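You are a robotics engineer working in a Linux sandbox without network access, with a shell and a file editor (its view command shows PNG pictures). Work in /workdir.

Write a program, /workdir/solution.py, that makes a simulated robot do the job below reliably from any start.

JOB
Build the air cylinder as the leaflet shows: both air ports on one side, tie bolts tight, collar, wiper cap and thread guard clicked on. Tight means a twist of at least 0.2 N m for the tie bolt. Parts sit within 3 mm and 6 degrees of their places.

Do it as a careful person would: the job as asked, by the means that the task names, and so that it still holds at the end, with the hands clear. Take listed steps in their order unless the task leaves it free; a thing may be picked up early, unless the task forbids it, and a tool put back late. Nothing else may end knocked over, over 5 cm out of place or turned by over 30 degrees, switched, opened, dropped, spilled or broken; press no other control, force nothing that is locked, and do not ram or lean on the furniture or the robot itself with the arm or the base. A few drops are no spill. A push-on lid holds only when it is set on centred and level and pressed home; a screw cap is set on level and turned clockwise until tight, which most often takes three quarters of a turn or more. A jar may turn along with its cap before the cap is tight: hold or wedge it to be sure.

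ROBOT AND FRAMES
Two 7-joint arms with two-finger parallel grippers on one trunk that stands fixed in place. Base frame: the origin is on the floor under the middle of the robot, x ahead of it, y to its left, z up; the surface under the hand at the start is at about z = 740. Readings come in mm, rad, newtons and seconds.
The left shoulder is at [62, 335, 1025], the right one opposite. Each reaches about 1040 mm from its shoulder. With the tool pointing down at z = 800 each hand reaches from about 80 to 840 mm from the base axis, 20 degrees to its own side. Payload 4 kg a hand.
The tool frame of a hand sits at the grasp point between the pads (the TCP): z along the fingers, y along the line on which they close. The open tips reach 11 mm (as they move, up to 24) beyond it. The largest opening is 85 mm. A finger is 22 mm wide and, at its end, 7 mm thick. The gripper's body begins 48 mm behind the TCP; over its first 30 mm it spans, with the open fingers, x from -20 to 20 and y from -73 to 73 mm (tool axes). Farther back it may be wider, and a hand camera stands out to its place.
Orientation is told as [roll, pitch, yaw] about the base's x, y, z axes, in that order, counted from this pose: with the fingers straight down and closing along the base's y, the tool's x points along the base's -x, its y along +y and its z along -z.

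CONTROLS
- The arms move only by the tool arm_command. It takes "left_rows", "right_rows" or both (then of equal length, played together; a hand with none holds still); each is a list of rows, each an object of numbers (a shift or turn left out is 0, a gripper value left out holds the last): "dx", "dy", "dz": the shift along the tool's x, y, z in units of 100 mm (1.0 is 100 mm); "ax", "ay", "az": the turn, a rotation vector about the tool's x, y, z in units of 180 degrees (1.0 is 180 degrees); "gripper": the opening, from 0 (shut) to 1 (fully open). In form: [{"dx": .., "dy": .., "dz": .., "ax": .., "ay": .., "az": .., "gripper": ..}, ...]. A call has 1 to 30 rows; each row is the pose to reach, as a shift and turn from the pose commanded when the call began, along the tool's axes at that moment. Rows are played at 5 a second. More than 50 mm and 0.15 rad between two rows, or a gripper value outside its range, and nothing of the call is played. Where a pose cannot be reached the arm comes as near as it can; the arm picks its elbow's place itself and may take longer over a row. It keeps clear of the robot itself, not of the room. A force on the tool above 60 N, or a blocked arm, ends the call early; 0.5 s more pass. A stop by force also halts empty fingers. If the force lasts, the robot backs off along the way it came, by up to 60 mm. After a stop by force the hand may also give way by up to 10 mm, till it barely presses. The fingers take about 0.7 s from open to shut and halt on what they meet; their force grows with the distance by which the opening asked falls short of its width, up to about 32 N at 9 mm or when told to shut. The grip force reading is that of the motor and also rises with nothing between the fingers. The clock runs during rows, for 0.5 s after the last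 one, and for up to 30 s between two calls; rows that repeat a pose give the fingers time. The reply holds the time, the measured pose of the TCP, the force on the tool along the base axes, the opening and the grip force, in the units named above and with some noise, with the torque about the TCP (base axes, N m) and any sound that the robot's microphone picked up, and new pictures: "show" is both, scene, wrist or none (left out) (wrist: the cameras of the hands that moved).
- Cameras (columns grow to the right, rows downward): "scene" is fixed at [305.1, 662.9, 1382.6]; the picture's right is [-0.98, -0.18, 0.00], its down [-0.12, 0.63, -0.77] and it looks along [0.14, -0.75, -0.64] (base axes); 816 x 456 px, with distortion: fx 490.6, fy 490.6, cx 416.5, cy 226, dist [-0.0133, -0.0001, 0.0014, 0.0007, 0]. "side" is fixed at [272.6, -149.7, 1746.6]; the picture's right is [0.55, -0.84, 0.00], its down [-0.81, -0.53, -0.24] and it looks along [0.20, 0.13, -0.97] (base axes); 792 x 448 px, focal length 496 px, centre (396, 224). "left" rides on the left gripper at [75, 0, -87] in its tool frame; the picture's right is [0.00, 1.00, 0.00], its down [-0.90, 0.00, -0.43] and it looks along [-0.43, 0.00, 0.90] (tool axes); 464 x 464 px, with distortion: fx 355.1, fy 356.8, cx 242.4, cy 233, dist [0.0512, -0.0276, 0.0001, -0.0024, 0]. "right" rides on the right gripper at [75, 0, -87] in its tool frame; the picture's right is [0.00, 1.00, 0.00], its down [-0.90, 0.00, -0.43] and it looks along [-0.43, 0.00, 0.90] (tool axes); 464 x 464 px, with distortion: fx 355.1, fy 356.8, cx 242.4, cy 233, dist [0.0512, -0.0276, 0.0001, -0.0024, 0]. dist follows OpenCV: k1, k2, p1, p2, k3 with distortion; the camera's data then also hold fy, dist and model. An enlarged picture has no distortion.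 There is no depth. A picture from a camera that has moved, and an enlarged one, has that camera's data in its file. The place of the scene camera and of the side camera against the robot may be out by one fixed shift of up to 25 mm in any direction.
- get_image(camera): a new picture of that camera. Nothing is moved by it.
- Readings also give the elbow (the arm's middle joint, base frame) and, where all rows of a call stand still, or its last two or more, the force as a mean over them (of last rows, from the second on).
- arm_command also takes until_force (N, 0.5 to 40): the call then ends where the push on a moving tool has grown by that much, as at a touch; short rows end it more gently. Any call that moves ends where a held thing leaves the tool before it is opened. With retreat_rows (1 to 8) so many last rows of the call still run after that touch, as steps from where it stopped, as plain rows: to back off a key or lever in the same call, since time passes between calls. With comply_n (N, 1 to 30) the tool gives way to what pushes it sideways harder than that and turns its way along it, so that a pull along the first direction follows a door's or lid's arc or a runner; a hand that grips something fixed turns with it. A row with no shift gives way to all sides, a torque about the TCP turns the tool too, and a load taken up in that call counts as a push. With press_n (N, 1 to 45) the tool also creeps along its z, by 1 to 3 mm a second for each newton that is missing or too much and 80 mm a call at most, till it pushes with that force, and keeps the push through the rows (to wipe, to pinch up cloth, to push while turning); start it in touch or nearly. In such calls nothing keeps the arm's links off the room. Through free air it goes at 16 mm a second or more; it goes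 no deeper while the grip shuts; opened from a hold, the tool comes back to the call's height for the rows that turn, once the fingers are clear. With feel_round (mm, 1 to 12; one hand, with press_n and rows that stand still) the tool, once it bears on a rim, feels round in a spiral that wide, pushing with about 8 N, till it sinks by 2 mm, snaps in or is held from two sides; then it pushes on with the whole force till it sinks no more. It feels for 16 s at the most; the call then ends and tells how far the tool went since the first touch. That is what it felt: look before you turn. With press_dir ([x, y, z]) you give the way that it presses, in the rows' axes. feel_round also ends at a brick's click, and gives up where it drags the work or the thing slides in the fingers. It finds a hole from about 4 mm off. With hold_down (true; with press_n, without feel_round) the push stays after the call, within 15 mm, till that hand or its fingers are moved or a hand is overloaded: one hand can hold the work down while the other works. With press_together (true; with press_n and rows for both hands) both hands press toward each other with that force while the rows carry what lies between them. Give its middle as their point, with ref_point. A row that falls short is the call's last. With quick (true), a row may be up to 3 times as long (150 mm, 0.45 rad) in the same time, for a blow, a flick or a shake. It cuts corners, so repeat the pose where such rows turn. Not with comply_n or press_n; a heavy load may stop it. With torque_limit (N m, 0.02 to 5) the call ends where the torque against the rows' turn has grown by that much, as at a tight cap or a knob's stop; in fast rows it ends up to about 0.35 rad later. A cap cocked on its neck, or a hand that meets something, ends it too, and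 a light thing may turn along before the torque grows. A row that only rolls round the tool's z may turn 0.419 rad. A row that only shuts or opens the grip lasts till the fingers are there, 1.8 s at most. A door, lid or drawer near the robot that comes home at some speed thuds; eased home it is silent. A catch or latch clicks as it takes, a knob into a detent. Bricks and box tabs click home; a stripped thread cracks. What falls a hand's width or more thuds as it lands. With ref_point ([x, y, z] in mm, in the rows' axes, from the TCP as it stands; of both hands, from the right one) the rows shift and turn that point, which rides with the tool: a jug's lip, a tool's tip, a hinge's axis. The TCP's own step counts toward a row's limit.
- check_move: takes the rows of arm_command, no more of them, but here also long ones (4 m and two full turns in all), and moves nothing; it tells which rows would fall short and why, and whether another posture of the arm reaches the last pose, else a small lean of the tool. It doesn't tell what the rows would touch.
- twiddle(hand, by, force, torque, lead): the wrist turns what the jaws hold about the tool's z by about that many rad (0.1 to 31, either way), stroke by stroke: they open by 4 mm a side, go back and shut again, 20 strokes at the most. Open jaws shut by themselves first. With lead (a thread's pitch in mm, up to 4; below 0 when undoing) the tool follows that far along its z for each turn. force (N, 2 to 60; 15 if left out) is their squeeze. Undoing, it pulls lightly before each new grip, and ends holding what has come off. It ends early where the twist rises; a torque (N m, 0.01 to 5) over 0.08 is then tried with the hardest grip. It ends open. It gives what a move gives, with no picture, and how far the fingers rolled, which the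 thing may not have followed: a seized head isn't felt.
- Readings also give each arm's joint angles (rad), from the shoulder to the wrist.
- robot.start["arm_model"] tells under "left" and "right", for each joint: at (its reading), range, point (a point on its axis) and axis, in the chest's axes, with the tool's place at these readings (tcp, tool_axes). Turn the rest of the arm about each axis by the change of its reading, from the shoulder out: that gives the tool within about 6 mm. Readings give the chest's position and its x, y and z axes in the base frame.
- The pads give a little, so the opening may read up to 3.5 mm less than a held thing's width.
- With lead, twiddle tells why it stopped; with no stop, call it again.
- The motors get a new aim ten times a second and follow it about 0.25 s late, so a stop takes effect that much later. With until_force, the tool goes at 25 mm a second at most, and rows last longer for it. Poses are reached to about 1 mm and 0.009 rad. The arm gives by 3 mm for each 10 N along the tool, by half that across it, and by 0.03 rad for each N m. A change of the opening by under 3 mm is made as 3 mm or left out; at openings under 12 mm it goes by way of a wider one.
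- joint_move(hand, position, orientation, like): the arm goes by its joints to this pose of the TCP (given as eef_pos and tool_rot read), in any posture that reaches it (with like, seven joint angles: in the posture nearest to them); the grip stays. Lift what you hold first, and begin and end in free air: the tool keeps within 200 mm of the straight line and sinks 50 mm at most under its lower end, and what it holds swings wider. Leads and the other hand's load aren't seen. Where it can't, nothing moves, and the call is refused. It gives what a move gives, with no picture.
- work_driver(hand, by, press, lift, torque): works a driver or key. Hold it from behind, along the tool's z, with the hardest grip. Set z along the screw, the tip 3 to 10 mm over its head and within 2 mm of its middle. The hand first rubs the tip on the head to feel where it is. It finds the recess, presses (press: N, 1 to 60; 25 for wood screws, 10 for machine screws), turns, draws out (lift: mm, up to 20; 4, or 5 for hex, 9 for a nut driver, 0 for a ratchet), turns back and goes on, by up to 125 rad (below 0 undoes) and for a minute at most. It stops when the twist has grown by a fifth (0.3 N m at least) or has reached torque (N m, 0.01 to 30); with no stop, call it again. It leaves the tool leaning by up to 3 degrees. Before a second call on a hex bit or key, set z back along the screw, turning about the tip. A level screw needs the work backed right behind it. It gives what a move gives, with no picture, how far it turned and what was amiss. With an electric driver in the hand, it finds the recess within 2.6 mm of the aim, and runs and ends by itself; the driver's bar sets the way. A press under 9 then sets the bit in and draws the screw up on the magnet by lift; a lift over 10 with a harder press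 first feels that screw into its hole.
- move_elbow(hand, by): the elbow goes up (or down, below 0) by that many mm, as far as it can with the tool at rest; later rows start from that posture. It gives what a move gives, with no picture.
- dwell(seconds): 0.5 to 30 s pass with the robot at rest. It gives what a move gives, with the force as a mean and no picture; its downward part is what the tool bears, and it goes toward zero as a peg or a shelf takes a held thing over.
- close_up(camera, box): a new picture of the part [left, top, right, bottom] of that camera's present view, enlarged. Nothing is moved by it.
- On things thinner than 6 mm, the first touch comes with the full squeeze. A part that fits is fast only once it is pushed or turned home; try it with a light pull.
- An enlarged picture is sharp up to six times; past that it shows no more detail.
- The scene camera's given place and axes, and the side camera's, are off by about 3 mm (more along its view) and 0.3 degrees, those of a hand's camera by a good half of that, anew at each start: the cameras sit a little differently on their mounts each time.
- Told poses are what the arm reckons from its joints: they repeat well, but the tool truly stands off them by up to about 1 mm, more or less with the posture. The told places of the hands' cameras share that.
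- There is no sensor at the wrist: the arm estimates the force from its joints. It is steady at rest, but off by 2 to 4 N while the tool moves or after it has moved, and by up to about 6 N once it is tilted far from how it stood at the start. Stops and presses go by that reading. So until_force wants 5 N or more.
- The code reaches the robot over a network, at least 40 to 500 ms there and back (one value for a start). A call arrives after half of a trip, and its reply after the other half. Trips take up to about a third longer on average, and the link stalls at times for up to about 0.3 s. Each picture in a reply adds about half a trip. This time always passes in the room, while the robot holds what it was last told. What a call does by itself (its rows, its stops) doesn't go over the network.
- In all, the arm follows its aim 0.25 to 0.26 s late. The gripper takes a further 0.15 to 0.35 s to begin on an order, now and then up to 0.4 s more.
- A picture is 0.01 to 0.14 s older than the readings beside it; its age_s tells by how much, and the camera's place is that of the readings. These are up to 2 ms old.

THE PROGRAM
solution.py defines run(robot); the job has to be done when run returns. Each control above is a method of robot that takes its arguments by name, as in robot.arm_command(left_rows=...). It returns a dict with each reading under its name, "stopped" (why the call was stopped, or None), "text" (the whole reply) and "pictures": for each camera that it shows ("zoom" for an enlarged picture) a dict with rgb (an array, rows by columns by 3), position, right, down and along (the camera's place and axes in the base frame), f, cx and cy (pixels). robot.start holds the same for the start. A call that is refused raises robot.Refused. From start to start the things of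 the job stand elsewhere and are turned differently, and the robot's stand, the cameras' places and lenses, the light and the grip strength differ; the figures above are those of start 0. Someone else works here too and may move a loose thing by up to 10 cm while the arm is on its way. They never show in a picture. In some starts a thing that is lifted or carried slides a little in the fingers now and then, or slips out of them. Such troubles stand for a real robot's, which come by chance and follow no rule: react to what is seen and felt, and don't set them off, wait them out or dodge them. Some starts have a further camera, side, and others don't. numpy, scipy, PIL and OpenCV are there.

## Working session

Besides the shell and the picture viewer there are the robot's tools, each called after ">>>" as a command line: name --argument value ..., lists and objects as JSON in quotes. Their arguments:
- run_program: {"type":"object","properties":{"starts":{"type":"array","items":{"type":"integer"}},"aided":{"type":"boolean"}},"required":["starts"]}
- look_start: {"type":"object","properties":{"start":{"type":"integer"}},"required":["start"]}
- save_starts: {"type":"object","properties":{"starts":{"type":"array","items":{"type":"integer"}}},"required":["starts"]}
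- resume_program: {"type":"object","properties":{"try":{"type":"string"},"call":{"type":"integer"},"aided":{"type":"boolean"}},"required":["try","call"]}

Start 0 reads:
t: 0.0
left_eef_pos: [451.6, 85.1, 1049.4]
left_tool_rot: [0.0, 0.0, 0.002]
left_force: [0.0, 0.0, 0.0]
left_ft_torque: [0.0, 0.0, 0.0]
left_width: 85.1
left_grip_force: 0.0
left_joint angles: [0.291, 0.405, -0.408, 1.372, 0.161, 1.396, 2.443]
left_elbow: [218.1, 288.9, 1412.0]
right_eef_pos: [484.5, -397.8, 1096.1]
right_tool_rot: [0.0, 0.0, 0.0]
right_force: [0.0, 0.0, 0.0]
right_ft_torque: [0.0, 0.0, 0.0]
right_width: 85.1
right_grip_force: 0.2
right_joint angles: [0.593, 0.428, 1.189, 1.393, -0.394, 1.58, -2.585]
right_elbow: [213.9, -236.8, 1405.1]
chest position: [-0.1, -0.2, 1024.8]
chest axes: [[1.0, 0.0004, 0.0], [-0.0004, 1.0, 0.0], [0.0, 0.0, 1.0]]
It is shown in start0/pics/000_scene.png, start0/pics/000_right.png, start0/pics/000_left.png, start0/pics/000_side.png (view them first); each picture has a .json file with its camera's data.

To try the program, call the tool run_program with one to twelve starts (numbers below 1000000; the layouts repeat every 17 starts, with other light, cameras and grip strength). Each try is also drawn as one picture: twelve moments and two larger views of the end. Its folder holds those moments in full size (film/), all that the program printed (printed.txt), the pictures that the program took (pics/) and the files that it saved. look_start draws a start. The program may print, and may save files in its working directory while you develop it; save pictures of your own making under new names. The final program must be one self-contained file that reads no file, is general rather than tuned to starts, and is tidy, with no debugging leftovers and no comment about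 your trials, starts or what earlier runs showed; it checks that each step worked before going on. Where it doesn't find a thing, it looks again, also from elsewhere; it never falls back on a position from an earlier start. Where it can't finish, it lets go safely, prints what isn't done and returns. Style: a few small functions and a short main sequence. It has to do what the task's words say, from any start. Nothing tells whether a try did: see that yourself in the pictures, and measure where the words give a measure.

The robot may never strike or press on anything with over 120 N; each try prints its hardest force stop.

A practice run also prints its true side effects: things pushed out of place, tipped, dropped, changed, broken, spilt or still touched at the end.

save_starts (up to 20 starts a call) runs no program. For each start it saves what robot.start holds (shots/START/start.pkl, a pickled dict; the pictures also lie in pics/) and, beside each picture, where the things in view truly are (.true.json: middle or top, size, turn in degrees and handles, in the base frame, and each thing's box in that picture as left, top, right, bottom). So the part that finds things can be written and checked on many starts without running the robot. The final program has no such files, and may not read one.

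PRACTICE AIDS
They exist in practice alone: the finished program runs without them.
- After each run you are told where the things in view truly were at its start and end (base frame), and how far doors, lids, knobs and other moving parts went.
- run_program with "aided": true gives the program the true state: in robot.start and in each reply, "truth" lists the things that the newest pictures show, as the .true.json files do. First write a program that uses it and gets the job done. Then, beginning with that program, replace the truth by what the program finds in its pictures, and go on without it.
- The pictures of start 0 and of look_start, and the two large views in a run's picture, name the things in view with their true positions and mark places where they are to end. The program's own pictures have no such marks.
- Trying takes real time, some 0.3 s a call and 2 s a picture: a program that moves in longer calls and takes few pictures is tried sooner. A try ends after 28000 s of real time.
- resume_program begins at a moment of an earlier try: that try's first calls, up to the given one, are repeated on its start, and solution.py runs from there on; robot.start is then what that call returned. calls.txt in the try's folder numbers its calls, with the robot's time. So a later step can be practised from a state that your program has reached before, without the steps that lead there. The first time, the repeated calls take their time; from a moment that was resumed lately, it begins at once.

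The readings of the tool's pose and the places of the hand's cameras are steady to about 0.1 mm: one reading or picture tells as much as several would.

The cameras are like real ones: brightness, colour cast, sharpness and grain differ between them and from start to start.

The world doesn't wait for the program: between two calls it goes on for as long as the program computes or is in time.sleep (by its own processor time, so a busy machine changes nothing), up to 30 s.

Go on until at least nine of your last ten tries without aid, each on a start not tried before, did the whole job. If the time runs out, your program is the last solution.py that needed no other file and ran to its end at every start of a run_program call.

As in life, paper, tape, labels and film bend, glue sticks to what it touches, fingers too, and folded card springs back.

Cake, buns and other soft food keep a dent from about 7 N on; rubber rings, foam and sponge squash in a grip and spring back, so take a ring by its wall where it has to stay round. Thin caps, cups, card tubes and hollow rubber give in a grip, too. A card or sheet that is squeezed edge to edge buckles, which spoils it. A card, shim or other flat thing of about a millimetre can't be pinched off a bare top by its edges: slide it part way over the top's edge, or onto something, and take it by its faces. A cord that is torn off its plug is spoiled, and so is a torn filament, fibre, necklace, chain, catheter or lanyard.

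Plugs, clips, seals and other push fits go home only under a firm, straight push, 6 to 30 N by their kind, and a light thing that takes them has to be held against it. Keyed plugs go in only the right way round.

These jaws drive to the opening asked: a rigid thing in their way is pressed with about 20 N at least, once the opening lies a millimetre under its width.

```bash
cd /workdir; ls -laR . | head -50; nproc; free -g; python3 -c "import cv2, numpy, scipy; print(cv2.__version__, numpy.__version__, scipy.__version__)"
```

```text
.:
total 16
drwxr-xr-x  4 agent agent 4096 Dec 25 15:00 .
drwxr-xr-x 22 root  root  4096 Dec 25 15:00 ..
drwxr-xr-x  2 agent agent 4096 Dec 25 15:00 pics
drwxr-xr-x  3 agent agent 4096 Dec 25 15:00 start0

./pics:
total 8
drwxr-xr-x 2 agent agent 4096 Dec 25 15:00 .
drwxr-xr-x 4 agent agent 4096 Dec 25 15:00 ..

./start0:
total 12
drwxr-xr-x 3 agent agent 4096 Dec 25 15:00 .
drwxr-xr-x 4 agent agent 4096 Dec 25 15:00 ..
drwxr-xr-x 2 agent agent 4096 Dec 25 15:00 pics

./start0/pics:
total 1616
drwxr-xr-x 2 agent agent   4096 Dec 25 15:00 .
drwxr-xr-x 3 agent agent   4096 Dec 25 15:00 ..
-rw-r--r-- 1 agent agent    271 Jan  1  1970 000_left.json
-rw-r--r-- 1 agent agent 284746 Jan  1  1970 000_left.png
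-rw-r--r-- 1 agent agent    269 Jan  1  1970 000_right.json
-rw-r--r-- 1 agent agent 264271 Jan  1  1970 000_right.png
-rw-r--r-- 1 agent agent    276 Jan  1  1970 000_scene.json
-rw-r--r-- 1 agent agent 480081 Jan  1  1970 000_scene.png
-rw-r--r-- 1 agent agent    197 Jan  1  1970 000_side.json
-rw-r--r-- 1 agent agent 591229 Jan  1  1970 000_side.png
2
               total        used        free      shared  buff/cache   available
Mem:               3           0           3           0           0           3
Swap:              0           0           0
4.12.0 2.3.5 1.16.1
```

View /workdir/start0/pics/000_scene.png

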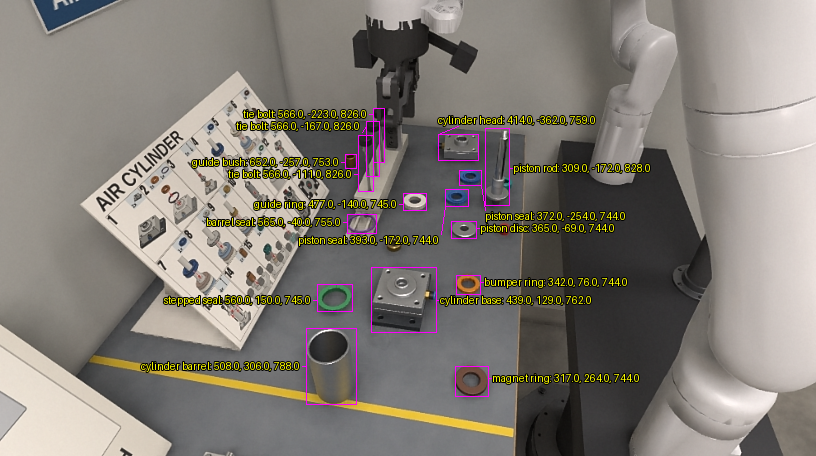

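View /workdir/start0/pics/000_right.png

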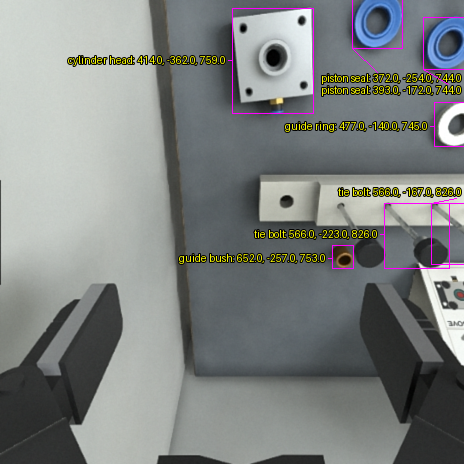

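View /workdir/start0/pics/000_left.png

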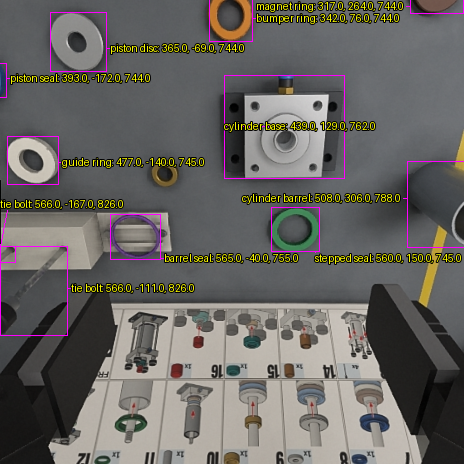

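View /workdir/start0/pics/000_side.png

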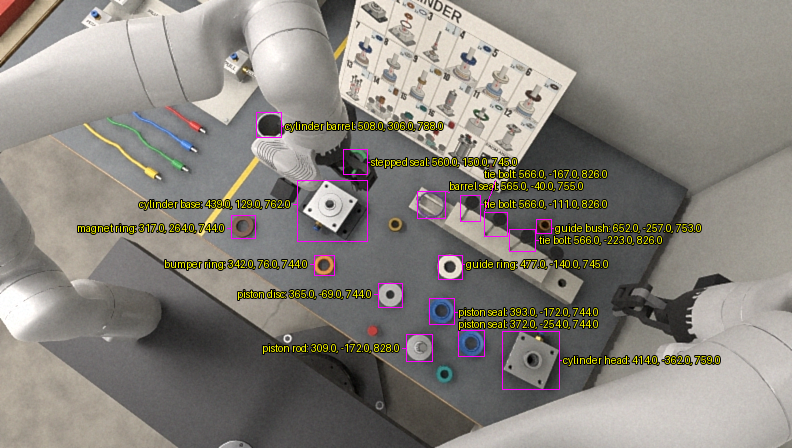

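>>> save_starts --starts '[0,1,2,3,4,5,6,7,8,9,10,11,12,13,14,15,16]'

```text
shots/0: start.pkl, pics/000_scene.true.json, pics/000_right.true.json, pics/000_left.true.json, pics/000_side.true.json
shots/1: start.pkl, pics/000_scene.true.json, pics/000_right.true.json, pics/000_left.true.json, pics/000_side.true.json
shots/2: start.pkl, pics/000_scene.true.json, pics/000_right.true.json, pics/000_left.true.json, pics/000_side.true.json
shots/3: start.pkl, pics/000_scene.true.json, pics/000_right.true.json, pics/000_left.true.json, pics/000_side.true.json
shots/4: start.pkl, pics/000_scene.true.json, pics/000_right.true.json, pics/000_left.true.json, pics/000_side.true.json
shots/5: start.pkl, pics/000_scene.true.json, pics/000_right.true.json, pics/000_left.true.json, pics/000_side.true.json
shots/6: start.pkl, pics/000_scene.true.json, pics/000_right.true.json, pics/000_left.true.json, pics/000_side.true.json
shots/7: start.pkl, pics/000_scene.true.json, pics/000_right.true.json, pics/000_left.true.json, pics/000_side.true.json
shots/8: start.pkl, pics/000_scene.true.json, pics/000_right.true.json, pics/000_left.true.json, pics/000_side.true.json
shots/9: start.pkl, pics/000_scene.true.json, pics/000_right.true.json, pics/000_left.true.json, pics/000_side.true.json
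shots/10: start.pkl, pics/000_scene.true.json, pics/000_right.true.json, pics/000_left.true.json, pics/000_side.true.json
shots/11: start.pkl, pics/000_scene.true.json, pics/000_right.true.json, pics/000_left.true.json, pics/000_side.true.json
shots/12: start.pkl, pics/000_scene.true.json, pics/000_right.true.json, pics/000_left.true.json, pics/000_side.true.json
shots/13: start.pkl, pics/000_scene.true.json, pics/000_right.true.json, pics/000_left.true.json, pics/000_side.true.json
shots/14: start.pkl, pics/000_scene.true.json, pics/000_right.true.json, pics/000_left.true.json, pics/000_side.true.json
shots/15: start.pkl, pics/000_scene.true.json, pics/000_right.true.json, pics/000_left.true.json, pics/000_side.true.json
shots/16: start.pkl, pics/000_scene.true.json, pics/000_right.true.json, pics/000_left.true.json, pics/000_side.true.json
```

```bash
cd /workdir; cat start0/pics/*.json
```

```text
{"position": [376.8, 84.8, 1135.8], "right": [-0.0009, 1.0, 0.0001], "down": [0.9025, 0.0007, 0.4307], "along": [0.4307, 0.0004, -0.9025], "f": 355.1, "cx": 242.4, "cy": 233.0, "fy": 356.8, "dist": [0.0512, -0.0276, 0.0001, -0.0024, 0], "model": "radial", "age_s": 0.025}{"position": [410.0, -397.9, 1182.3], "right": [0.0, 1.0, -0.0002], "down": [0.9024, 0.0001, 0.431], "along": [0.431, -0.0002, -0.9024], "f": 355.1, "cx": 242.4, "cy": 233.0, "fy": 356.8, "dist": [0.0512, -0.0276, 0.0001, -0.0024, 0], "model": "radial", "age_s": 0.048}{"position": [305.1, 662.9, 1382.6], "right": [-0.9832, -0.1828, 0.0], "down": [-0.1172, 0.6307, -0.7671], "along": [0.1402, -0.7542, -0.6415], "f": 490.6, "cx": 416.5, "cy": 226.0, "fy": 490.6, "dist": [-0.0133, -0.0001, 0.0014, 0.0007, 0], "model": "radial", "age_s": 0.103}{"position": [272.6, -149.7, 1746.6], "right": [0.5453, -0.8382, 0.0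], "down": [-0.8138, -0.5294, -0.2397], "along": [0.2009, 0.1307, -0.9708], "f": 495.9, "cx": 396.0, "cy": 224.0, "age_s": 0.111}
```

```bash
cd /workdir; ls shots/0/pics; cat shots/0/pics/000_side.true.json; echo; python3 -c "
import pickle
d=pickle.load(open('shots/0/start.pkl','rb'))
for k,v in d.items():
    if k=='pictures':
        for c,p in v.items(): print(c,{a:(b if a!='rgb' else b.shape) for a,b in p.items()})
    else: print(k,':',v)
"
```

```text
000_left.json
000_left.png
000_left.true.json
000_right.json
000_right.png
000_right.true.json
000_scene.json
000_scene.png
000_scene.true.json
000_side.json
000_side.png
000_side.true.json
{"time_s": 0.0, "things": [{"name": "cylinder base", "centre": [439.0, 129.0, 762.0], "size": [120.0, 96.0, 45.0], "yaw": -89.0, "tilt": 0, "foot_top_z": [740.0, 785.0], "box": [297, 180, 367, 241]}, {"name": "barrel seal", "centre": [565.0, -40.0, 755.0], "size": [57.0, 57.0, 4.0], "yaw": -90.0, "tilt": 0, "foot_top_z": [753.0, 757.0], "box": [417, 191, 445, 218]}, {"name": "bumper ring", "centre": [342.0, 76.0, 744.0], "size": [40.0, 40.0, 8.0], "yaw": -72.0, "tilt": 0, "foot_top_z": [740.0, 748.0], "box": [314, 255, 334, 275]}, {"name": "piston rod", "centre": [309.0, -172.0, 828.0], "size": [48.0, 48.0, 176.0], "yaw": -171.0, "tilt": 0, "foot_top_z": [740.0, 916.0], "box": [406, 334, 432, 361]}, {"name": "piston seal", "centre": [372.0, -254.0, 744.0], "size": [49.0, 49.0, 9.0], "yaw": -135.0, "tilt": 0, "foot_top_z": [740.0, 749.0], "box": [458, 330, 484, 356]}, {"name": "guide ring", "centre": [477.0, -140.0, 745.0], "size": [49.0, 49.0, 10.0], "yaw": -15.0, "tilt": 0, "foot_top_z": [740.0, 750.0], "box": [438, 255, 462, 279]}, {"name": "magnet ring", "centre": [317.0, 264.0, 744.0], "size": [47.0, 47.0, 8.0], "yaw": 68.0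, "tilt": 0, "foot_top_z": [740.0, 748.0], "box": [231, 215, 255, 238]}, {"name": "piston seal", "centre": [393.0, -172.0, 744.0], "size": [49.0, 49.0, 9.0], "yaw": 82.0, "tilt": 0, "foot_top_z": [740.0, 749.0], "box": [429, 298, 454, 324]}, {"name": "piston disc", "centre": [365.0, -69.0, 744.0], "size": [48.0, 48.0, 8.0], "yaw": -164.0, "tilt": 0, "foot_top_z": [740.0, 748.0], "box": [378, 283, 402, 307]}, {"name": "cylinder barrel", "centre": [508.0, 306.0, 788.0], "size": [57.0, 57.0, 96.0], "yaw": 102.0, "tilt": 0, "foot_top_z": [740.0, 836.0], "box": [256, 112, 281, 137]}, {"name": "stepped seal", "centre": [560.0, 150.0, 745.0], "size": [57.0, 57.0, 9.0], "yaw": 162.0, "tilt": 0, "foot_top_z": [740.0, 749.0], "box": [343, 149, 367, 174]}, {"name": "cylinder head", "centre": [414.0, -362.0, 759.0], "size": [80.0, 96.0, 38.0], "yaw": 96.0, "tilt": 0, "foot_top_z": [740.0, 778.0], "box": [502, 331, 559, 389]}, {"name": "guide bush", "centre": [652.0, -257.0, 753.0], "size": [23.0, 23.0, 26.0], "yaw": 63.0, "tilt": 0, "foot_top_z": [740.0, 766.0], "box": [536, 219, 551, 233]}, {"name": "tie bolt", "centre": [566.0, -111.0, 826.0], "size": [25.0, 25.0, 161.0], "yaw": -90.0, "tilt": 1, "foot_top_z": [745.0, 906.0], "box": [460, 195, 480, 221]}, {"name": "tie bolt", "centre": [566.0, -167.0, 826.0], "size": [25.0, 25.0, 161.0], "yaw": -90.0, "tilt": 1, "foot_top_z": [745.0, 906.0], "box": [484, 212, 507, 236]}, {"name": "tie bolt", "centre": [566.0, -223.0, 826.0], "size": [25.0, 25.0, 161.0], "yaw": -90.0, "tilt": 1, "foot_top_z": [745.0, 906.0], "box": [509, 229, 535, 251]}]}
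stopped : None
text : t: 0.0
left_eef_pos: [451.6, 85.1, 1049.4]
left_tool_rot: [0.0, 0.0, 0.002]
left_force: [0.0, 0.0, 0.0]
left_ft_torque: [0.0, 0.0, 0.0]
left_width: 85.1
left_grip_force: 0.0
left_joint angles: [0.291, 0.405, -0.408, 1.372, 0.161, 1.396, 2.443]
left_elbow: [218.1, 288.9, 1412.0]
right_eef_pos: [484.5, -397.8, 1096.1]
right_tool_rot: [0.0, 0.0, 0.0]
right_force: [0.0, 0.0, 0.0]
right_ft_torque: [0.0, 0.0, 0.0]
right_width: 85.1
right_grip_force: 0.2
right_joint angles: [0.593, 0.428, 1.189, 1.393, -0.394, 1.58, -2.585]
right_elbow: [213.9, -236.8, 1405.1]
chest position: [-0.1, -0.2, 1024.8]
chest axes: [[1.0, 0.0004, 0.0], [-0.0004, 1.0, 0.0], [0.0, 0.0, 1.0]]
t : 0.0
left_eef_pos : [451.6, 85.1, 1049.4]
left_tool_rot : [0.0, 0.0, 0.002]
left_force : [0.0, 0.0, 0.0]
left_ft_torque : [0.0, 0.0, 0.0]
left_width : 85.1
left_grip_force : 0.0
left_joint angles : [0.291, 0.405, -0.408, 1.372, 0.161, 1.396, 2.443]
left_elbow : [218.1, 288.9, 1412.0]
right_eef_pos : [484.5, -397.8, 1096.1]
right_tool_rot : [0.0, 0.0, 0.0]
right_force : [0.0, 0.0, 0.0]
right_ft_torque : [0.0, 0.0, 0.0]
right_width : 85.1
right_grip_force : 0.2
right_joint angles : [0.593, 0.428, 1.189, 1.393, -0.394, 1.58, -2.585]
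right_elbow : [213.9, -236.8, 1405.1]
chest position : [-0.1, -0.2, 1024.8]
chest axes : [[1.0, 0.0004, 0.0], [-0.0004, 1.0, 0.0], [0.0, 0.0, 1.0]]
scene {'position': array([ 305.1,  662.9, 1382.6]), 'right': array([-0.9832, -0.1828,  0.    ]), 'down': array([-0.1172,  0.6307, -0.7671]), 'along': array([ 0.1402, -0.7542, -0.6415]), 'f': 490.6, 'cx': 416.5, 'cy': 226.0, 'fy': 490.6, 'dist': array([-0.0133, -0.0001,  0.0014,  0.0007,  0.    ]), 'model': 'radial', 'age_s': 0.103, 'rgb': (456, 816, 3)}
right {'position': array([ 410. , -397.9, 1182.3]), 'right': array([ 0.e+00,  1.e+00, -2.e-04]), 'down': array([9.024e-01, 1.000e-04, 4.310e-01]), 'along': array([ 4.310e-01, -2.000e-04, -9.024e-01]), 'f': 355.1, 'cx': 242.4, 'cy': 233.0, 'fy': 356.8, 'dist': array([ 0.0512, -0.0276,  0.0001, -0.0024,  0.    ]), 'model': 'radial', 'age_s': 0.048, 'rgb': (464, 464, 3)}
left {'position': array([ 376.8,   84.8, 1135.8]), 'right': array([-9.e-04,  1.e+00,  1.e-04]), 'down': array([9.025e-01, 7.000e-04, 4.307e-01]), 'along': array([ 4.307e-01,  4.000e-04, -9.025e-01]), 'f': 355.1, 'cx': 242.4, 'cy': 233.0, 'fy': 356.8, 'dist': array([ 0.0512, -0.0276,  0.0001, -0.0024,  0.    ]), 'model': 'radial', 'age_s': 0.025, 'rgb': (464, 464, 3)}
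side {'position': array([ 272.6, -149.7, 1746.6]), 'right': array([ 0.5453, -0.8382,  0.    ]), 'down': array([-0.8138, -0.5294, -0.2397]), 'along': array([ 0.2009,  0.1307, -0.9708]), 'f': 495.9, 'cx': 396.0, 'cy': 224.0, 'age_s': 0.111, 'rgb': (448, 792, 3)}
arm_model : {'left': {'at': [0.29095, 0.40544, -0.40823, 1.3727, 0.16005, 1.39591, 2.44329], 'range': [[-3.05433, 3.05433], [-2.19911, 2.19911], [-3.05433, 3.05433], [0.03491, 2.53073], [-3.05433, 3.05433], [-2.04204, 2.04204], [-3.05433, 3.05433]], 'point': [[60.0, 330.0, -128.4], [61.5, 335.1, 0.0], [142.9, 317.4, 193.3], [218.5, 288.7, 387.6], [371.9, 152.0, 352.4], [451.7, 84.9, 333.9], [451.7, 84.8, 166.5]], 'axis': [[0.0, 0.0, -1.0], [0.2869, 0.958, 0.0], [0.3779, -0.1132, 0.9189], [0.6128, 0.7746, -0.1566], [0.7549, -0.6323, -0.1741], [0.6422, 0.7666, 0.0003], [0.0001, 0.0003, -1.0]], 'slides': [False, False, False, False, False, False, False], 'tcp': [451.7, 84.8, 24.4], 'tool_axes': [[-1.0, -0.0009, -0.0001], [-0.0009, 1.0, 0.0003], [0.0001, 0.0003, -1.0]]}, 'right': {'at': [0.59394, 0.42726, 1.18822, 1.39295, -0.39497, 1.579, -2.58466], 'range': [[-3.05433, 3.05433], [-2.19911, 2.19911], [-3.05433, 3.05433], [0.03491, 2.53073], [-3.05433, 3.05433], [-2.04204, 2.04204], [-3.05433, 3.05433]], 'point': [[60.0, -330.0, -128.4], [63.0, -334.5, 0.0], [138.8, -291.0, 191.5], [214.2, -237.2, 380.5], [394.3, -342.4, 379.8], [484.3, -398.2, 380.8], [484.5, -398.0, 213.3]], 'axis': [[0.0, 0.0, 1.0], [-0.5596, 0.8288, 0.0], [-0.3434, -0.2319, -0.9101], [0.4908, 0.7819, -0.3844], [-0.8489, 0.5285, -0.0087], [0.5286, 0.8489, 0.0003], [-0.0005, -0.0001, 1.0]], 'slides': [False, False, False, False, False, False, False], 'tcp': [484.5, -398.0, 71.3], 'tool_axes': [[-1.0, -0.0001, -0.0005], [-0.0001, 1.0, 0.0001], [0.0005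, 0.0001, -1.0]]}}
```

```bash
cd /workdir; cat > mont.py <<'E'
import sys, cv2, numpy as np
def montage(files, out, cols=3, scale=1.0, labels=None):
    ims=[cv2.imread(f) if isinstance(f,str) else f for f in files]
    ims=[cv2.resize(i,None,fx=scale,fy=scale,interpolation=cv2.INTER_AREA if scale<1 else cv2.INTER_CUBIC) for i in ims]
    h=max(i.shape[0] for i in ims); w=max(i.shape[1] for i in ims)
    rows=(len(ims)+cols-1)//cols
    M=np.zeros((rows*h,cols*w,3),np.uint8)
    for k,i in enumerate(ims):
        r,c=divmod(k,cols); M[r*h:r*h+i.shape[0],c*w:c*w+i.shape[1]]=i
        lab=labels[k] if labels else (files[k].split('/')[-1][:-4] if isinstance(files[k],str) else str(k))
        cv2.putText(M,lab,(c*w+4,r*h+14),0,0.45,(0,255,255),1)
    cv2.imwrite(out,M)
if __name__=='__main__':
    montage(sys.argv[4:],sys.argv[1],int(sys.argv[2]),float(sys.argv[3]))
E
python3 - <<'E'
import pickle, json, glob, cv2
from mont import montage
ims=[]
for s in range(17):
    d=pickle.load(open(f'shots/{s}/start.pkl','rb'))
    ims.append(d['pictures']['scene']['rgb'][:,:,::-1].copy())
    print(s, d['left_eef_pos'], d['right_eef_pos'], d['chest position'], d['pictures']['scene']['position'], d['pictures'].get('side',{}).get('position'))
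montage(ims[:9],'m1.png',3,0.8)
montage(ims[9:],'m2.png',3,0.8,labels=[str(i) for i in range(9,17)])
E
```

```text
0 [451.6, 85.1, 1049.4] [484.5, -397.8, 1096.1] [-0.1, -0.2, 1024.8] [ 305.1  662.9 1382.6] [ 272.6 -149.7 1746.6]
1 [453.9, 73.8, 1124.6] [473.4, -397.3, 1069.3] [-0.1, 0.0, 1024.9] [ 408.2  658.8 1449.6] [  98.4  103.2 2105.5]
2 [503.3, 205.1, 1046.4] [505.1, -201.6, 1033.3] [0.0, -0.1, 1024.9] [ 826.3  457.4 1590. ] [ 210.1  256.2 2081.6]
3 [447.1, 108.2, 1034.8] [377.5, -262.7, 1132.0] [-0.0, -0.1, 1025.0] [ 407.   650.4 1425.2] [ 186.7  -82.6 1808.1]
4 [451.3, 87.5, 1110.1] [479.8, -255.8, 1080.6] [0.0, -0.1, 1024.8] [ 165.7  639.9 1388.1] [ 200.9  -31.  1760. ]
5 [447.6, 105.6, 1040.4] [371.2, -271.8, 1135.2] [0.1, 0.0, 1024.6] [  90.4  914.9 1671.2] [ 203.7  -24.2 1814.9]
6 [420.3, 186.2, 1076.1] [422.7, -181.7, 1136.7] [-0.1, 0.0, 1024.9] [ 110.  1316.3 1724.9] [ 171.8 -256.4 2143.3]
7 [446.5, 109.2, 1112.7] [468.9, -274.8, 1046.3] [-0.1, -0.0, 1024.8] [ 816.9  674.2 1766.4] [ 381.   -90.5 1776.5]
8 [459.1, 14.8, 1142.5] [426.0, -338.1, 1079.0] [0.0, -0.0, 1024.8] [ 739.8  265.4 1650.8] [-516.  1676.4 1489.5]
9 [434.0, 152.6, 1096.3] [439.0, -136.1, 1067.8] [-0.0, -0.1, 1024.8] [ 149.5  621.5 1310.7] [ 681.4   19.5 1689. ]
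10 [439.8, 134.6, 1083.3] [417.4, -193.7, 1130.8] [-0.1, -0.0, 1024.6] [ 815.6  351.7 1637.2] [ 298.3  -75.5 1751.7]
11 [418.4, 190.7, 1072.1] [442.1, -127.1, 1072.2] [-0.0, -0.0, 1024.7] [ 675.1  782.9 1791.4] [  95.7 -105.3 1766.3]
12 [459.4, -9.1, 1141.7] [435.3, -449.4, 1035.1] [0.1, 0.2, 1024.6] [ 250.5  501.4 1516.5] [ 378.4 -298.4 1787.5]
13 [426.8, 172.8, 1102.9] [431.6, -159.0, 1122.5] [-0.0, 0.1, 1024.7] [ 322.9  519.9 1596.1] [ 753.4 -264.8 1750.6]
14 [433.6, 152.3, 1109.0] [390.4, -242.8, 1120.8] [0.1, 0.0, 1024.8] [ 112.9  630.9 1408.2] [ 639.5  -32.9 1777.3]
15 [444.4, 119.6, 1053.1] [475.3, -263.6, 1059.3] [0.2, 0.2, 1024.9] [ 400.8  628.  1334.8] [ 705.3 -127.8 1795.3]
16 [517.2, 166.8, 1041.0] [391.1, -241.9, 1133.0] [-0.0, -0.1, 1024.7] [ 734.4  633.3 1974.3] [ 209.8  -10.1 1829.9]
```

View /workdir/m1.png

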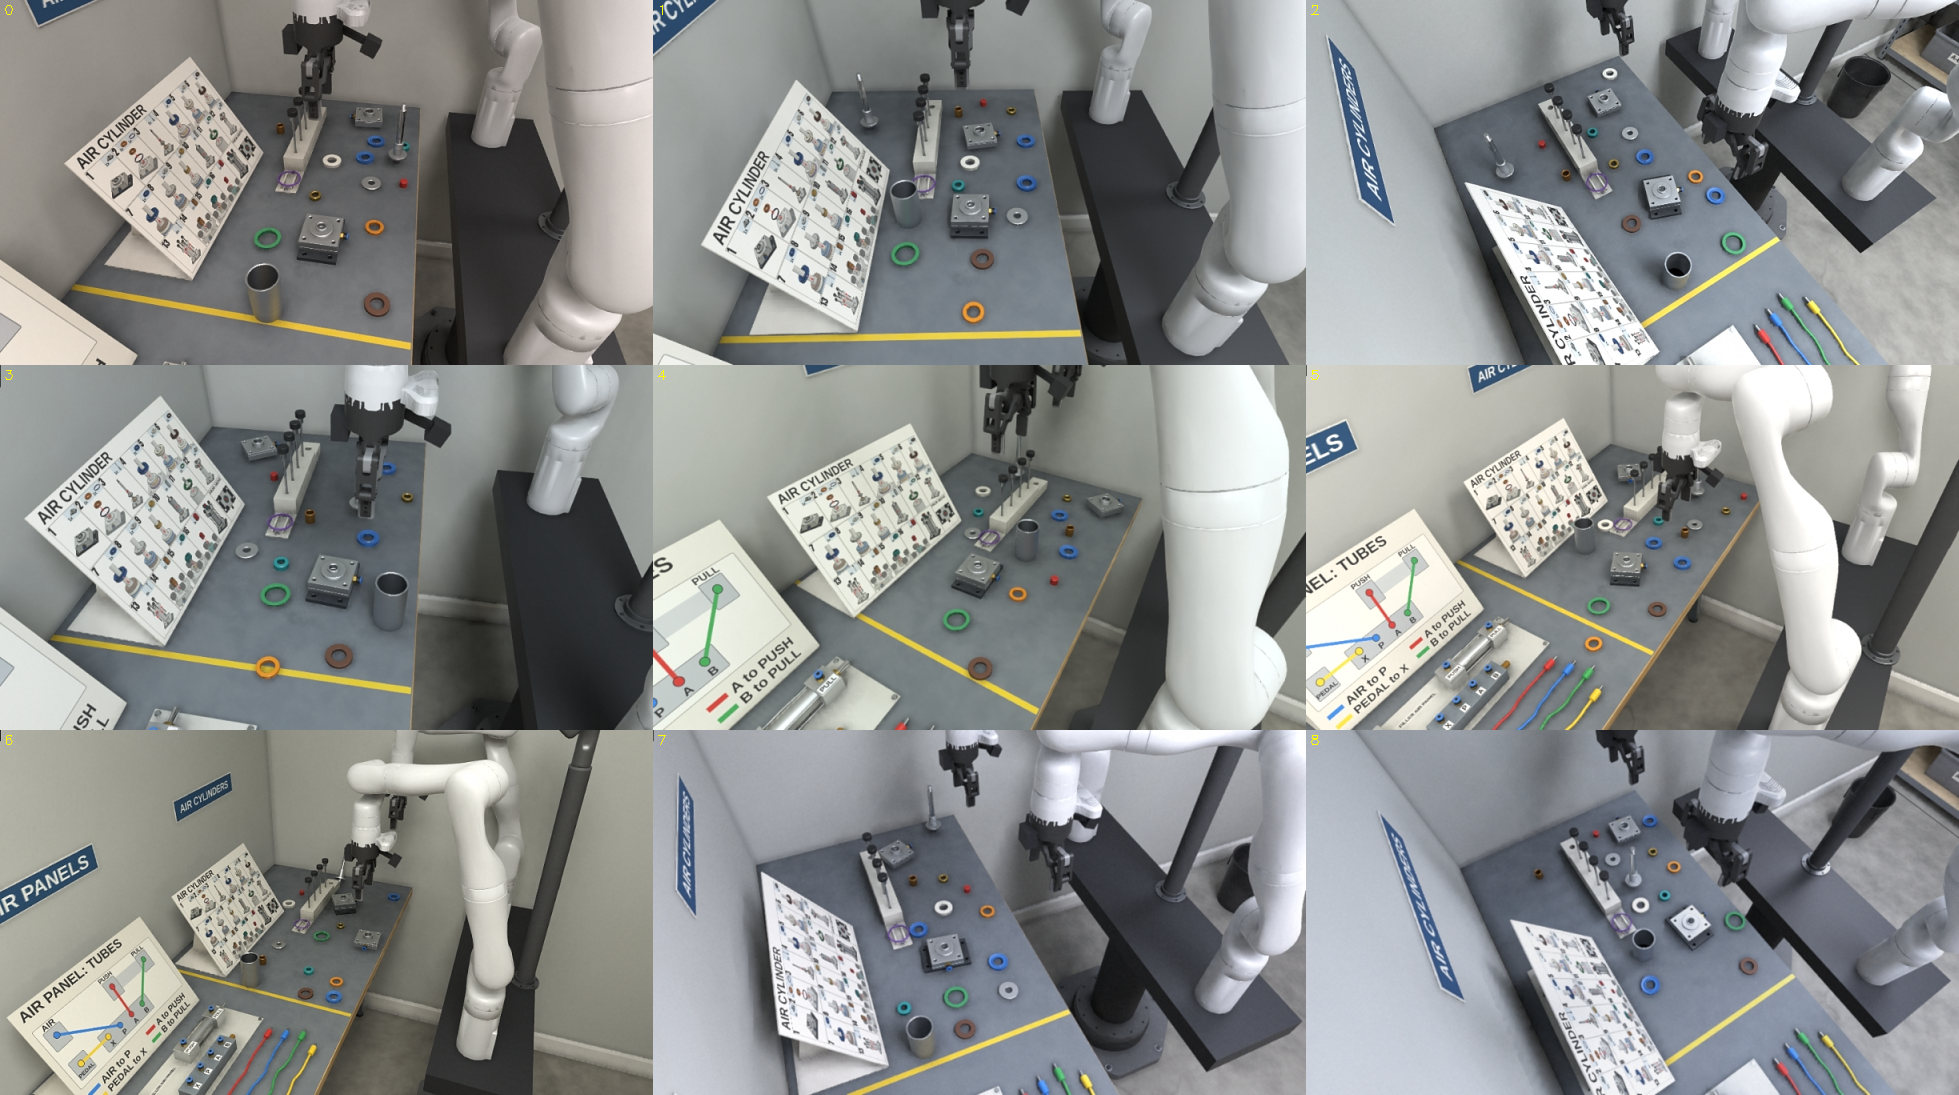

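View /workdir/m2.png

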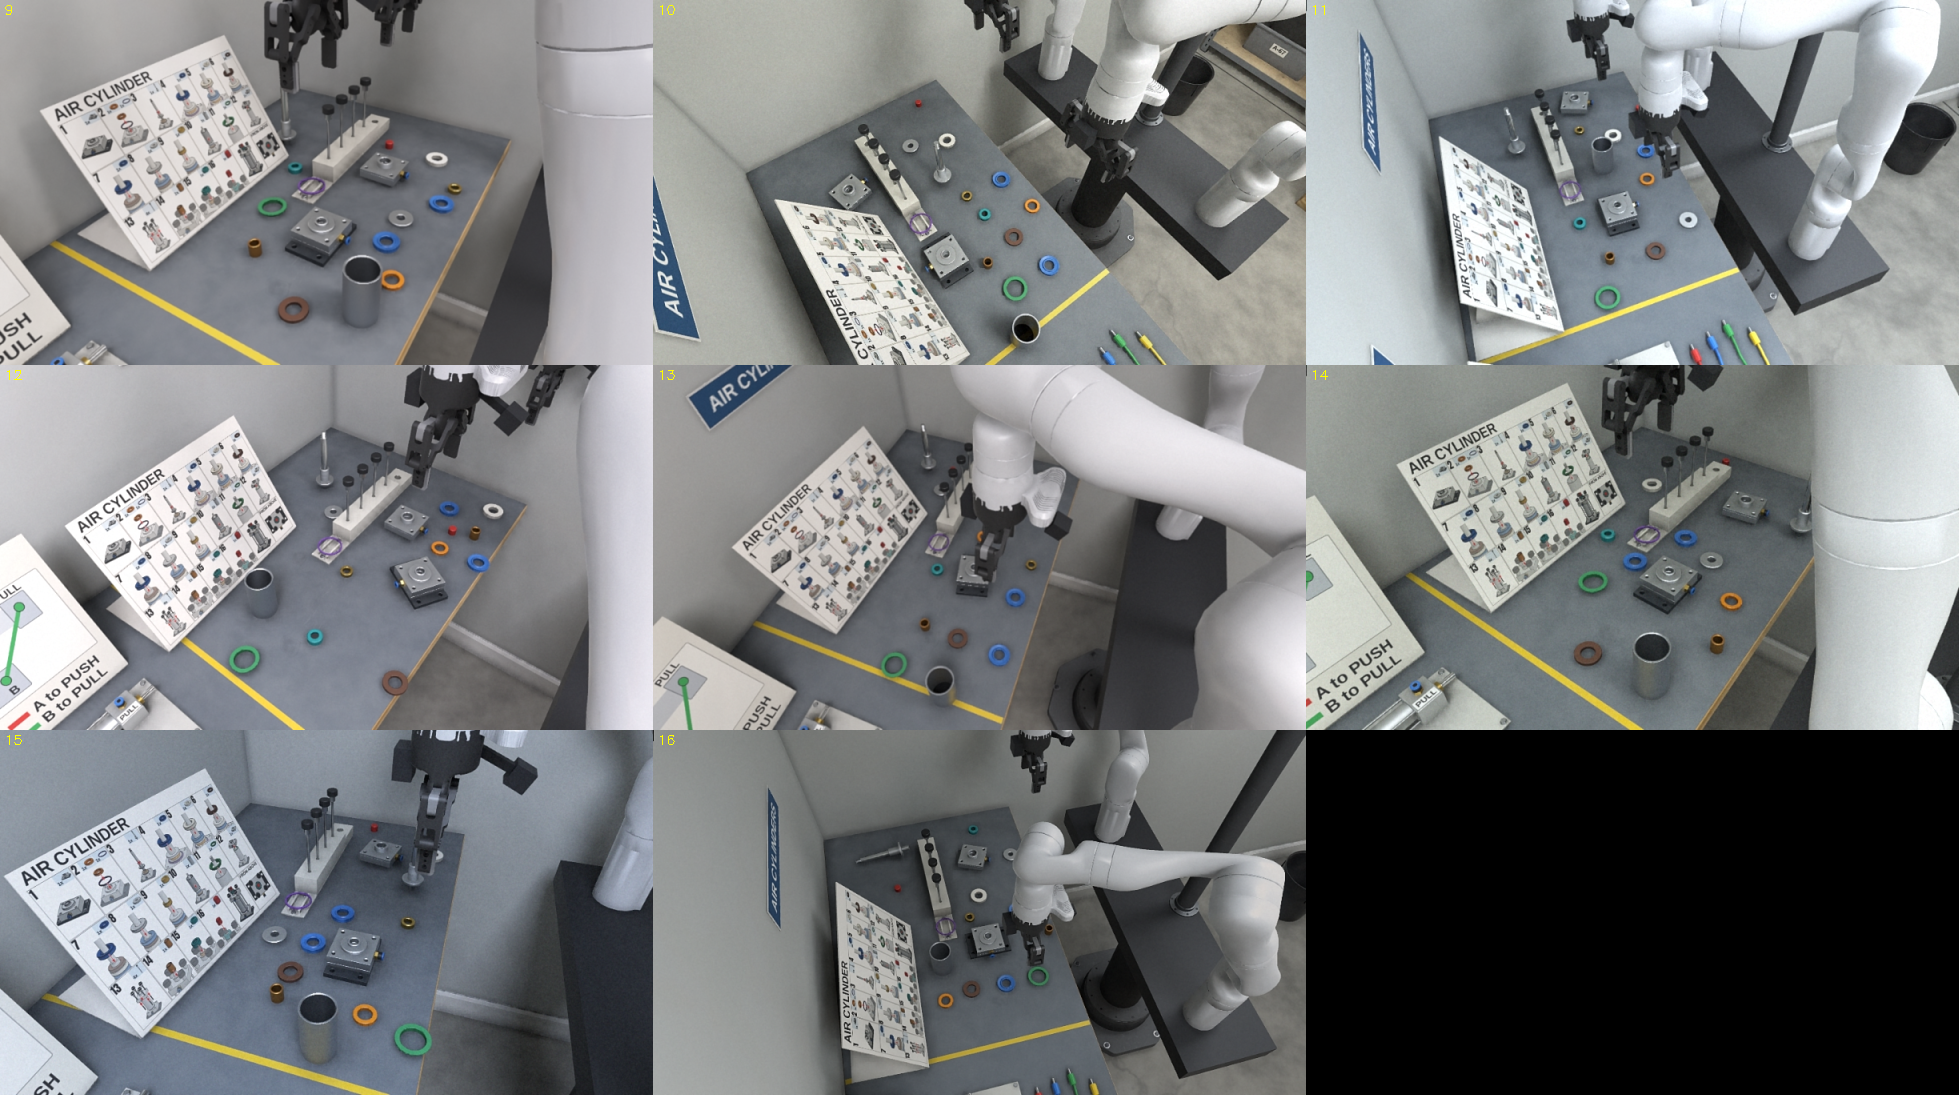

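```bash
cd /workdir; python3 - <<'E'
import json, glob
for s in range(17):
    T={}
    for f in glob.glob(f'shots/{s}/pics/*.true.json'):
        for t in json.load(open(f))['things']:
            T[(t['name'],tuple(t['centre']))]=t
    print(s, len(T))
    print('   ', '; '.join(f"{t['name'].replace('cylinder ','').replace('piston ','p')} {t['centre'][0]:.0f},{t['centre'][1]:.0f}"+(f" y{t['yaw']:.0f}" if t['name'] in('cylinder base','cylinder head','barrel seal') else '')+(f" T{t['tilt']}" if t['tilt']>2 else '') for k,t in sorted(T.items())))
    if s in (0,16):
        for k,t in sorted(T.items()): print({a:b for a,b in t.items() if a!='box'})
E
```

```text
0 16
    barrel seal 565,-40 y-90; bumper ring 342,76; barrel 508,306; base 439,129 y-89; head 414,-362 y96; guide bush 652,-257; guide ring 477,-140; magnet ring 317,264; pdisc 365,-69; prod 309,-172; pseal 372,-254; pseal 393,-172; stepped seal 560,150; tie bolt 566,-223; tie bolt 566,-167; tie bolt 566,-111
{'name': 'barrel seal', 'centre': [565.0, -40.0, 755.0], 'size': [57.0, 57.0, 4.0], 'yaw': -90.0, 'tilt': 0, 'foot_top_z': [753.0, 757.0]}
{'name': 'bumper ring', 'centre': [342.0, 76.0, 744.0], 'size': [40.0, 40.0, 8.0], 'yaw': -72.0, 'tilt': 0, 'foot_top_z': [740.0, 748.0]}
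{'name': 'cylinder barrel', 'centre': [508.0, 306.0, 788.0], 'size': [57.0, 57.0, 96.0], 'yaw': 102.0, 'tilt': 0, 'foot_top_z': [740.0, 836.0]}
{'name': 'cylinder base', 'centre': [439.0, 129.0, 762.0], 'size': [120.0, 96.0, 45.0], 'yaw': -89.0, 'tilt': 0, 'foot_top_z': [740.0, 785.0]}
{'name': 'cylinder head', 'centre': [414.0, -362.0, 759.0], 'size': [80.0, 96.0, 38.0], 'yaw': 96.0, 'tilt': 0, 'foot_top_z': [740.0, 778.0]}
{'name': 'guide bush', 'centre': [652.0, -257.0, 753.0], 'size': [23.0, 23.0, 26.0], 'yaw': 63.0, 'tilt': 0, 'foot_top_z': [740.0, 766.0]}
{'name': 'guide ring', 'centre': [477.0, -140.0, 745.0], 'size': [49.0, 49.0, 10.0], 'yaw': -15.0, 'tilt': 0, 'foot_top_z': [740.0, 750.0]}
{'name': 'magnet ring', 'centre': [317.0, 264.0, 744.0], 'size': [47.0, 47.0, 8.0], 'yaw': 68.0, 'tilt': 0, 'foot_top_z': [740.0, 748.0]}
{'name': 'piston disc', 'centre': [365.0, -69.0, 744.0], 'size': [48.0, 48.0, 8.0], 'yaw': -164.0, 'tilt': 0, 'foot_top_z': [740.0, 748.0]}
{'name': 'piston rod', 'centre': [309.0, -172.0, 828.0], 'size': [48.0, 48.0, 176.0], 'yaw': -171.0, 'tilt': 0, 'foot_top_z': [740.0, 916.0]}
{'name': 'piston seal', 'centre': [372.0, -254.0, 744.0], 'size': [49.0, 49.0, 9.0], 'yaw': -135.0, 'tilt': 0, 'foot_top_z': [740.0, 749.0]}
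{'name': 'piston seal', 'centre': [393.0, -172.0, 744.0], 'size': [49.0, 49.0, 9.0], 'yaw': 82.0, 'tilt': 0, 'foot_top_z': [740.0, 749.0]}
{'name': 'stepped seal', 'centre': [560.0, 150.0, 745.0], 'size': [57.0, 57.0, 9.0], 'yaw': 162.0, 'tilt': 0, 'foot_top_z': [740.0, 749.0]}
{'name': 'tie bolt', 'centre': [566.0, -223.0, 826.0], 'size': [25.0, 25.0, 161.0], 'yaw': -90.0, 'tilt': 1, 'foot_top_z': [745.0, 906.0]}
{'name': 'tie bolt', 'centre': [566.0, -167.0, 826.0], 'size': [25.0, 25.0, 161.0], 'yaw': -90.0, 'tilt': 1, 'foot_top_z': [745.0, 906.0]}
{'name': 'tie bolt', 'centre': [566.0, -111.0, 826.0], 'size': [25.0, 25.0, 161.0], 'yaw': -90.0, 'tilt': 1, 'foot_top_z': [745.0, 906.0]}
1 16
    barrel seal 565,-40 y-90; bumper ring 445,288; barrel 588,57; base 443,56 y-93; head 421,-221 y-81; guide bush 489,-336; guide ring 454,-122; magnet ring 427,171; pdisc 347,59; prod 734,-277; pseal 304,-208; pseal 316,-46; stepped seal 585,157; tie bolt 566,-223; tie bolt 566,-167; tie bolt 566,-111
2 16
    barrel seal 665,-40 y-90; bumper ring 424,78; barrel 631,280; base 531,83 y-109; head 509,-296 y-4; guide bush 726,-103; guide ring 428,-404; magnet ring 645,109; pdisc 500,-147; prod 862,-194; pseal 414,154; pseal 507,-51; stepped seal 459,284; tie bolt 666,-223; tie bolt 666,-167; tie bolt 666,-111
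3 16
    barrel seal 665,-140 y-90; bumper ring 592,229; barrel 403,89; base 509,16 y-95; head 801,-452 y-57; guide bush 604,-171; guide ring 515,-511; magnet ring 478,186; pdisc 715,-45; prod 497,-223; pseal 451,-416; pseal 465,-128; stepped seal 621,69; tie bolt 666,-323; tie bolt 666,-267; tie bolt 666,-211
4 16
    barrel seal 565,-40 y-90; bumper ring 408,100; barrel 455,-39; base 511,95 y-87; head 337,-360 y-37; guide bush 388,-179; guide ring 708,-248; magnet ring 384,309; pdisc 619,-42; prod 652,-382; pseal 360,-102; pseal 443,-246; stepped seal 488,236; tie bolt 566,-223; tie bolt 566,-167; tie bolt 566,-111
5 16
    barrel seal 715,-90 y-90; bumper ring 537,331; barrel 758,49; base 597,66 y-64; head 850,-350 y-144; guide bush 533,-151; guide ring 766,-68; magnet ring 460,156; pdisc 529,-212; prod 591,-359; pseal 483,-33; pseal 595,-69; stepped seal 594,224; tie bolt 716,-273; tie bolt 716,-217; tie bolt 716,-161
6 16
    barrel seal 715,-40 y-90; bumper ring 491,211; barrel 739,298; base 616,-235 y-60; head 461,-18 y-176; guide bush 750,202; guide ring 827,-166; magnet ring 560,293; pdisc 745,93; prod 697,-440 T40; pseal 453,-362; pseal 474,279; stepped seal 624,-3; tie bolt 716,-223; tie bolt 716,-167; tie bolt 716,-111
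7 16
    barrel seal 715,-140 y-90; bumper ring 465,-129; barrel 750,185; base 623,-25 y171; head 630,-445 y-70; guide bush 623,-315; guide ring 574,-188; magnet ring 649,181; pdisc 515,125; prod 492,-518; pseal 505,38; pseal 661,-139; stepped seal 640,95; tie bolt 716,-323; tie bolt 716,-267; tie bolt 716,-211
8 16
    barrel seal 565,-140 y-90; bumper ring 328,-224; barrel 558,-35; base 400,-32 y-85; head 385,-434 y-6; guide bush 695,-415; guide ring 488,-162; magnet ring 341,147; pdisc 474,-349; prod 466,-237; pseal 289,-421; pseal 592,52; stepped seal 286,23; tie bolt 566,-323; tie bolt 566,-267; tie bolt 566,-211
9 16
    barrel seal 565,-40 y-90; bumper ring 317,109; barrel 332,191; base 462,77 y-91; head 453,-174 y-91; guide bush 552,167; guide ring 379,-285; magnet ring 423,239; pdisc 366,-45; prod 723,-178; pseal 314,-128; pseal 363,29; stepped seal 601,49; tie bolt 566,-223; tie bolt 566,-167; tie bolt 566,-111
10 16
    barrel seal 715,-90 y-90; bumper ring 444,36; barrel 667,275; base 718,28 y88; head 817,-281 y-75; guide bush 635,98; guide ring 513,-282; magnet ring 539,78; pdisc 612,-330; prod 594,-174; pseal 463,-79; pseal 515,187; stepped seal 617,184; tie bolt 716,-273; tie bolt 716,-217; tie bolt 716,-161
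11 16
    barrel seal 565,-40 y-90; bumper ring 356,-7; barrel 452,-94; base 462,72 y-92; head 446,-365 y-113; guide bush 534,196; guide ring 389,-197; magnet ring 421,212; pdisc 307,158; prod 666,-235; pseal 299,-213; pseal 320,-105; stepped seal 572,288; tie bolt 566,-223; tie bolt 566,-167; tie bolt 566,-111
12 16
    barrel seal 715,-90 y-90; bumper ring 509,-246; barrel 725,126; base 502,-117 y148; head 604,-266 y-90; guide bush 461,-332; guide ring 461,-443; magnet ring 414,109; pdisc 787,-199; prod 869,-270; pseal 416,-256; pseal 555,-386; stepped seal 669,241; tie bolt 716,-273; tie bolt 716,-217; tie bolt 716,-161
13 16
    barrel seal 665,-40 y-90; bumper ring 557,-108; barrel 490,322; base 529,18 y-76; head 568,-279 y133; guide bush 595,196; guide ring 461,-395; magnet ring 510,197; pdisc 746,-235; prod 823,-310; pseal 406,201; pseal 416,47; stepped seal 620,305; tie bolt 666,-223; tie bolt 666,-167; tie bolt 666,-111
14 16
    barrel seal 565,-40 y-90; bumper ring 329,21; barrel 348,254; base 439,55 y-91; head 433,-257 y-83; guide bush 299,131; guide ring 676,-219; magnet ring 468,269; pdisc 416,-58; prod 305,-250; pseal 497,-89; pseal 540,37; stepped seal 571,134; tie bolt 566,-223; tie bolt 566,-167; tie bolt 566,-111
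15 16
    barrel seal 715,-90 y-90; bumper ring 505,153; barrel 556,233; base 551,29 y-90; head 584,-333 y-100; guide bush 656,161; guide ring 468,-379; magnet ring 657,100; pdisc 724,17; prod 495,-227; pseal 616,-88; pseal 644,16; stepped seal 422,178; tie bolt 716,-273; tie bolt 716,-217; tie bolt 716,-161
16 16
    barrel seal 665,-90 y-90; bumper ring 710,132; barrel 699,29; base 557,-6 y179; head 523,-320 y-115; guide bush 376,-8; guide ring 545,-179; magnet ring 635,116; pdisc 406,-313; prod 810,-404 T97; pseal 445,-102; pseal 539,122; stepped seal 447,124; tie bolt 666,-273; tie bolt 666,-217; tie bolt 666,-161
{'name': 'barrel seal', 'centre': [665.0, -90.0, 755.0], 'size': [57.0, 57.0, 4.0], 'yaw': -90.0, 'tilt': 0, 'foot_top_z': [753.0, 757.0]}
{'name': 'bumper ring', 'centre': [710.0, 132.0, 744.0], 'size': [40.0, 40.0, 8.0], 'yaw': -137.0, 'tilt': 0, 'foot_top_z': [740.0, 748.0]}
{'name': 'cylinder barrel', 'centre': [699.0, 29.0, 788.0], 'size': [57.0, 57.0, 96.0], 'yaw': -76.0, 'tilt': 0, 'foot_top_z': [740.0, 836.0]}
{'name': 'cylinder base', 'centre': [557.0, -6.0, 762.0], 'size': [120.0, 96.0, 45.0], 'yaw': 179.0, 'tilt': 0, 'foot_top_z': [740.0, 785.0]}
{'name': 'cylinder head', 'centre': [523.0, -320.0, 759.0], 'size': [80.0, 96.0, 38.0], 'yaw': -115.0, 'tilt': 0, 'foot_top_z': [740.0, 778.0]}
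{'name': 'guide bush', 'centre': [376.0, -8.0, 753.0], 'size': [23.0, 23.0, 26.0], 'yaw': 178.0, 'tilt': 0, 'foot_top_z': [740.0, 766.0]}
{'name': 'guide ring', 'centre': [545.0, -179.0, 745.0], 'size': [49.0, 49.0, 10.0], 'yaw': 94.0, 'tilt': 0, 'foot_top_z': [740.0, 750.0]}
{'name': 'magnet ring', 'centre': [635.0, 116.0, 744.0], 'size': [47.0, 47.0, 8.0], 'yaw': -174.0, 'tilt': 0, 'foot_top_z': [740.0, 748.0]}
{'name': 'piston disc', 'centre': [406.0, -313.0, 744.0], 'size': [48.0, 48.0, 8.0], 'yaw': 63.0, 'tilt': 0, 'foot_top_z': [740.0, 748.0]}
{'name': 'piston rod', 'centre': [810.0, -404.0, 756.0], 'size': [48.0, 48.0, 176.0], 'yaw': 81.0, 'tilt': 97, 'foot_top_z': [712.0, 800.0]}
{'name': 'piston seal', 'centre': [445.0, -102.0, 744.0], 'size': [49.0, 49.0, 9.0], 'yaw': -143.0, 'tilt': 0, 'foot_top_z': [740.0, 749.0]}
{'name': 'piston seal', 'centre': [539.0, 122.0, 744.0], 'size': [49.0, 49.0, 9.0], 'yaw': -74.0, 'tilt': 0, 'foot_top_z': [740.0, 749.0]}
{'name': 'stepped seal', 'centre': [447.0, 124.0, 745.0], 'size': [57.0, 57.0, 9.0], 'yaw': 79.0, 'tilt': 0, 'foot_top_z': [740.0, 749.0]}
{'name': 'tie bolt', 'centre': [666.0, -273.0, 826.0], 'size': [25.0, 25.0, 161.0], 'yaw': -90.0, 'tilt': 1, 'foot_top_z': [745.0, 906.0]}
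{'name': 'tie bolt', 'centre': [666.0, -217.0, 826.0], 'size': [25.0, 25.0, 161.0], 'yaw': -90.0, 'tilt': 1, 'foot_top_z': [745.0, 906.0]}
{'name': 'tie bolt', 'centre': [666.0, -161.0, 826.0], 'size': [25.0, 25.0, 161.0], 'yaw': -90.0, 'tilt': 1, 'foot_top_z': [745.0, 906.0]}
```

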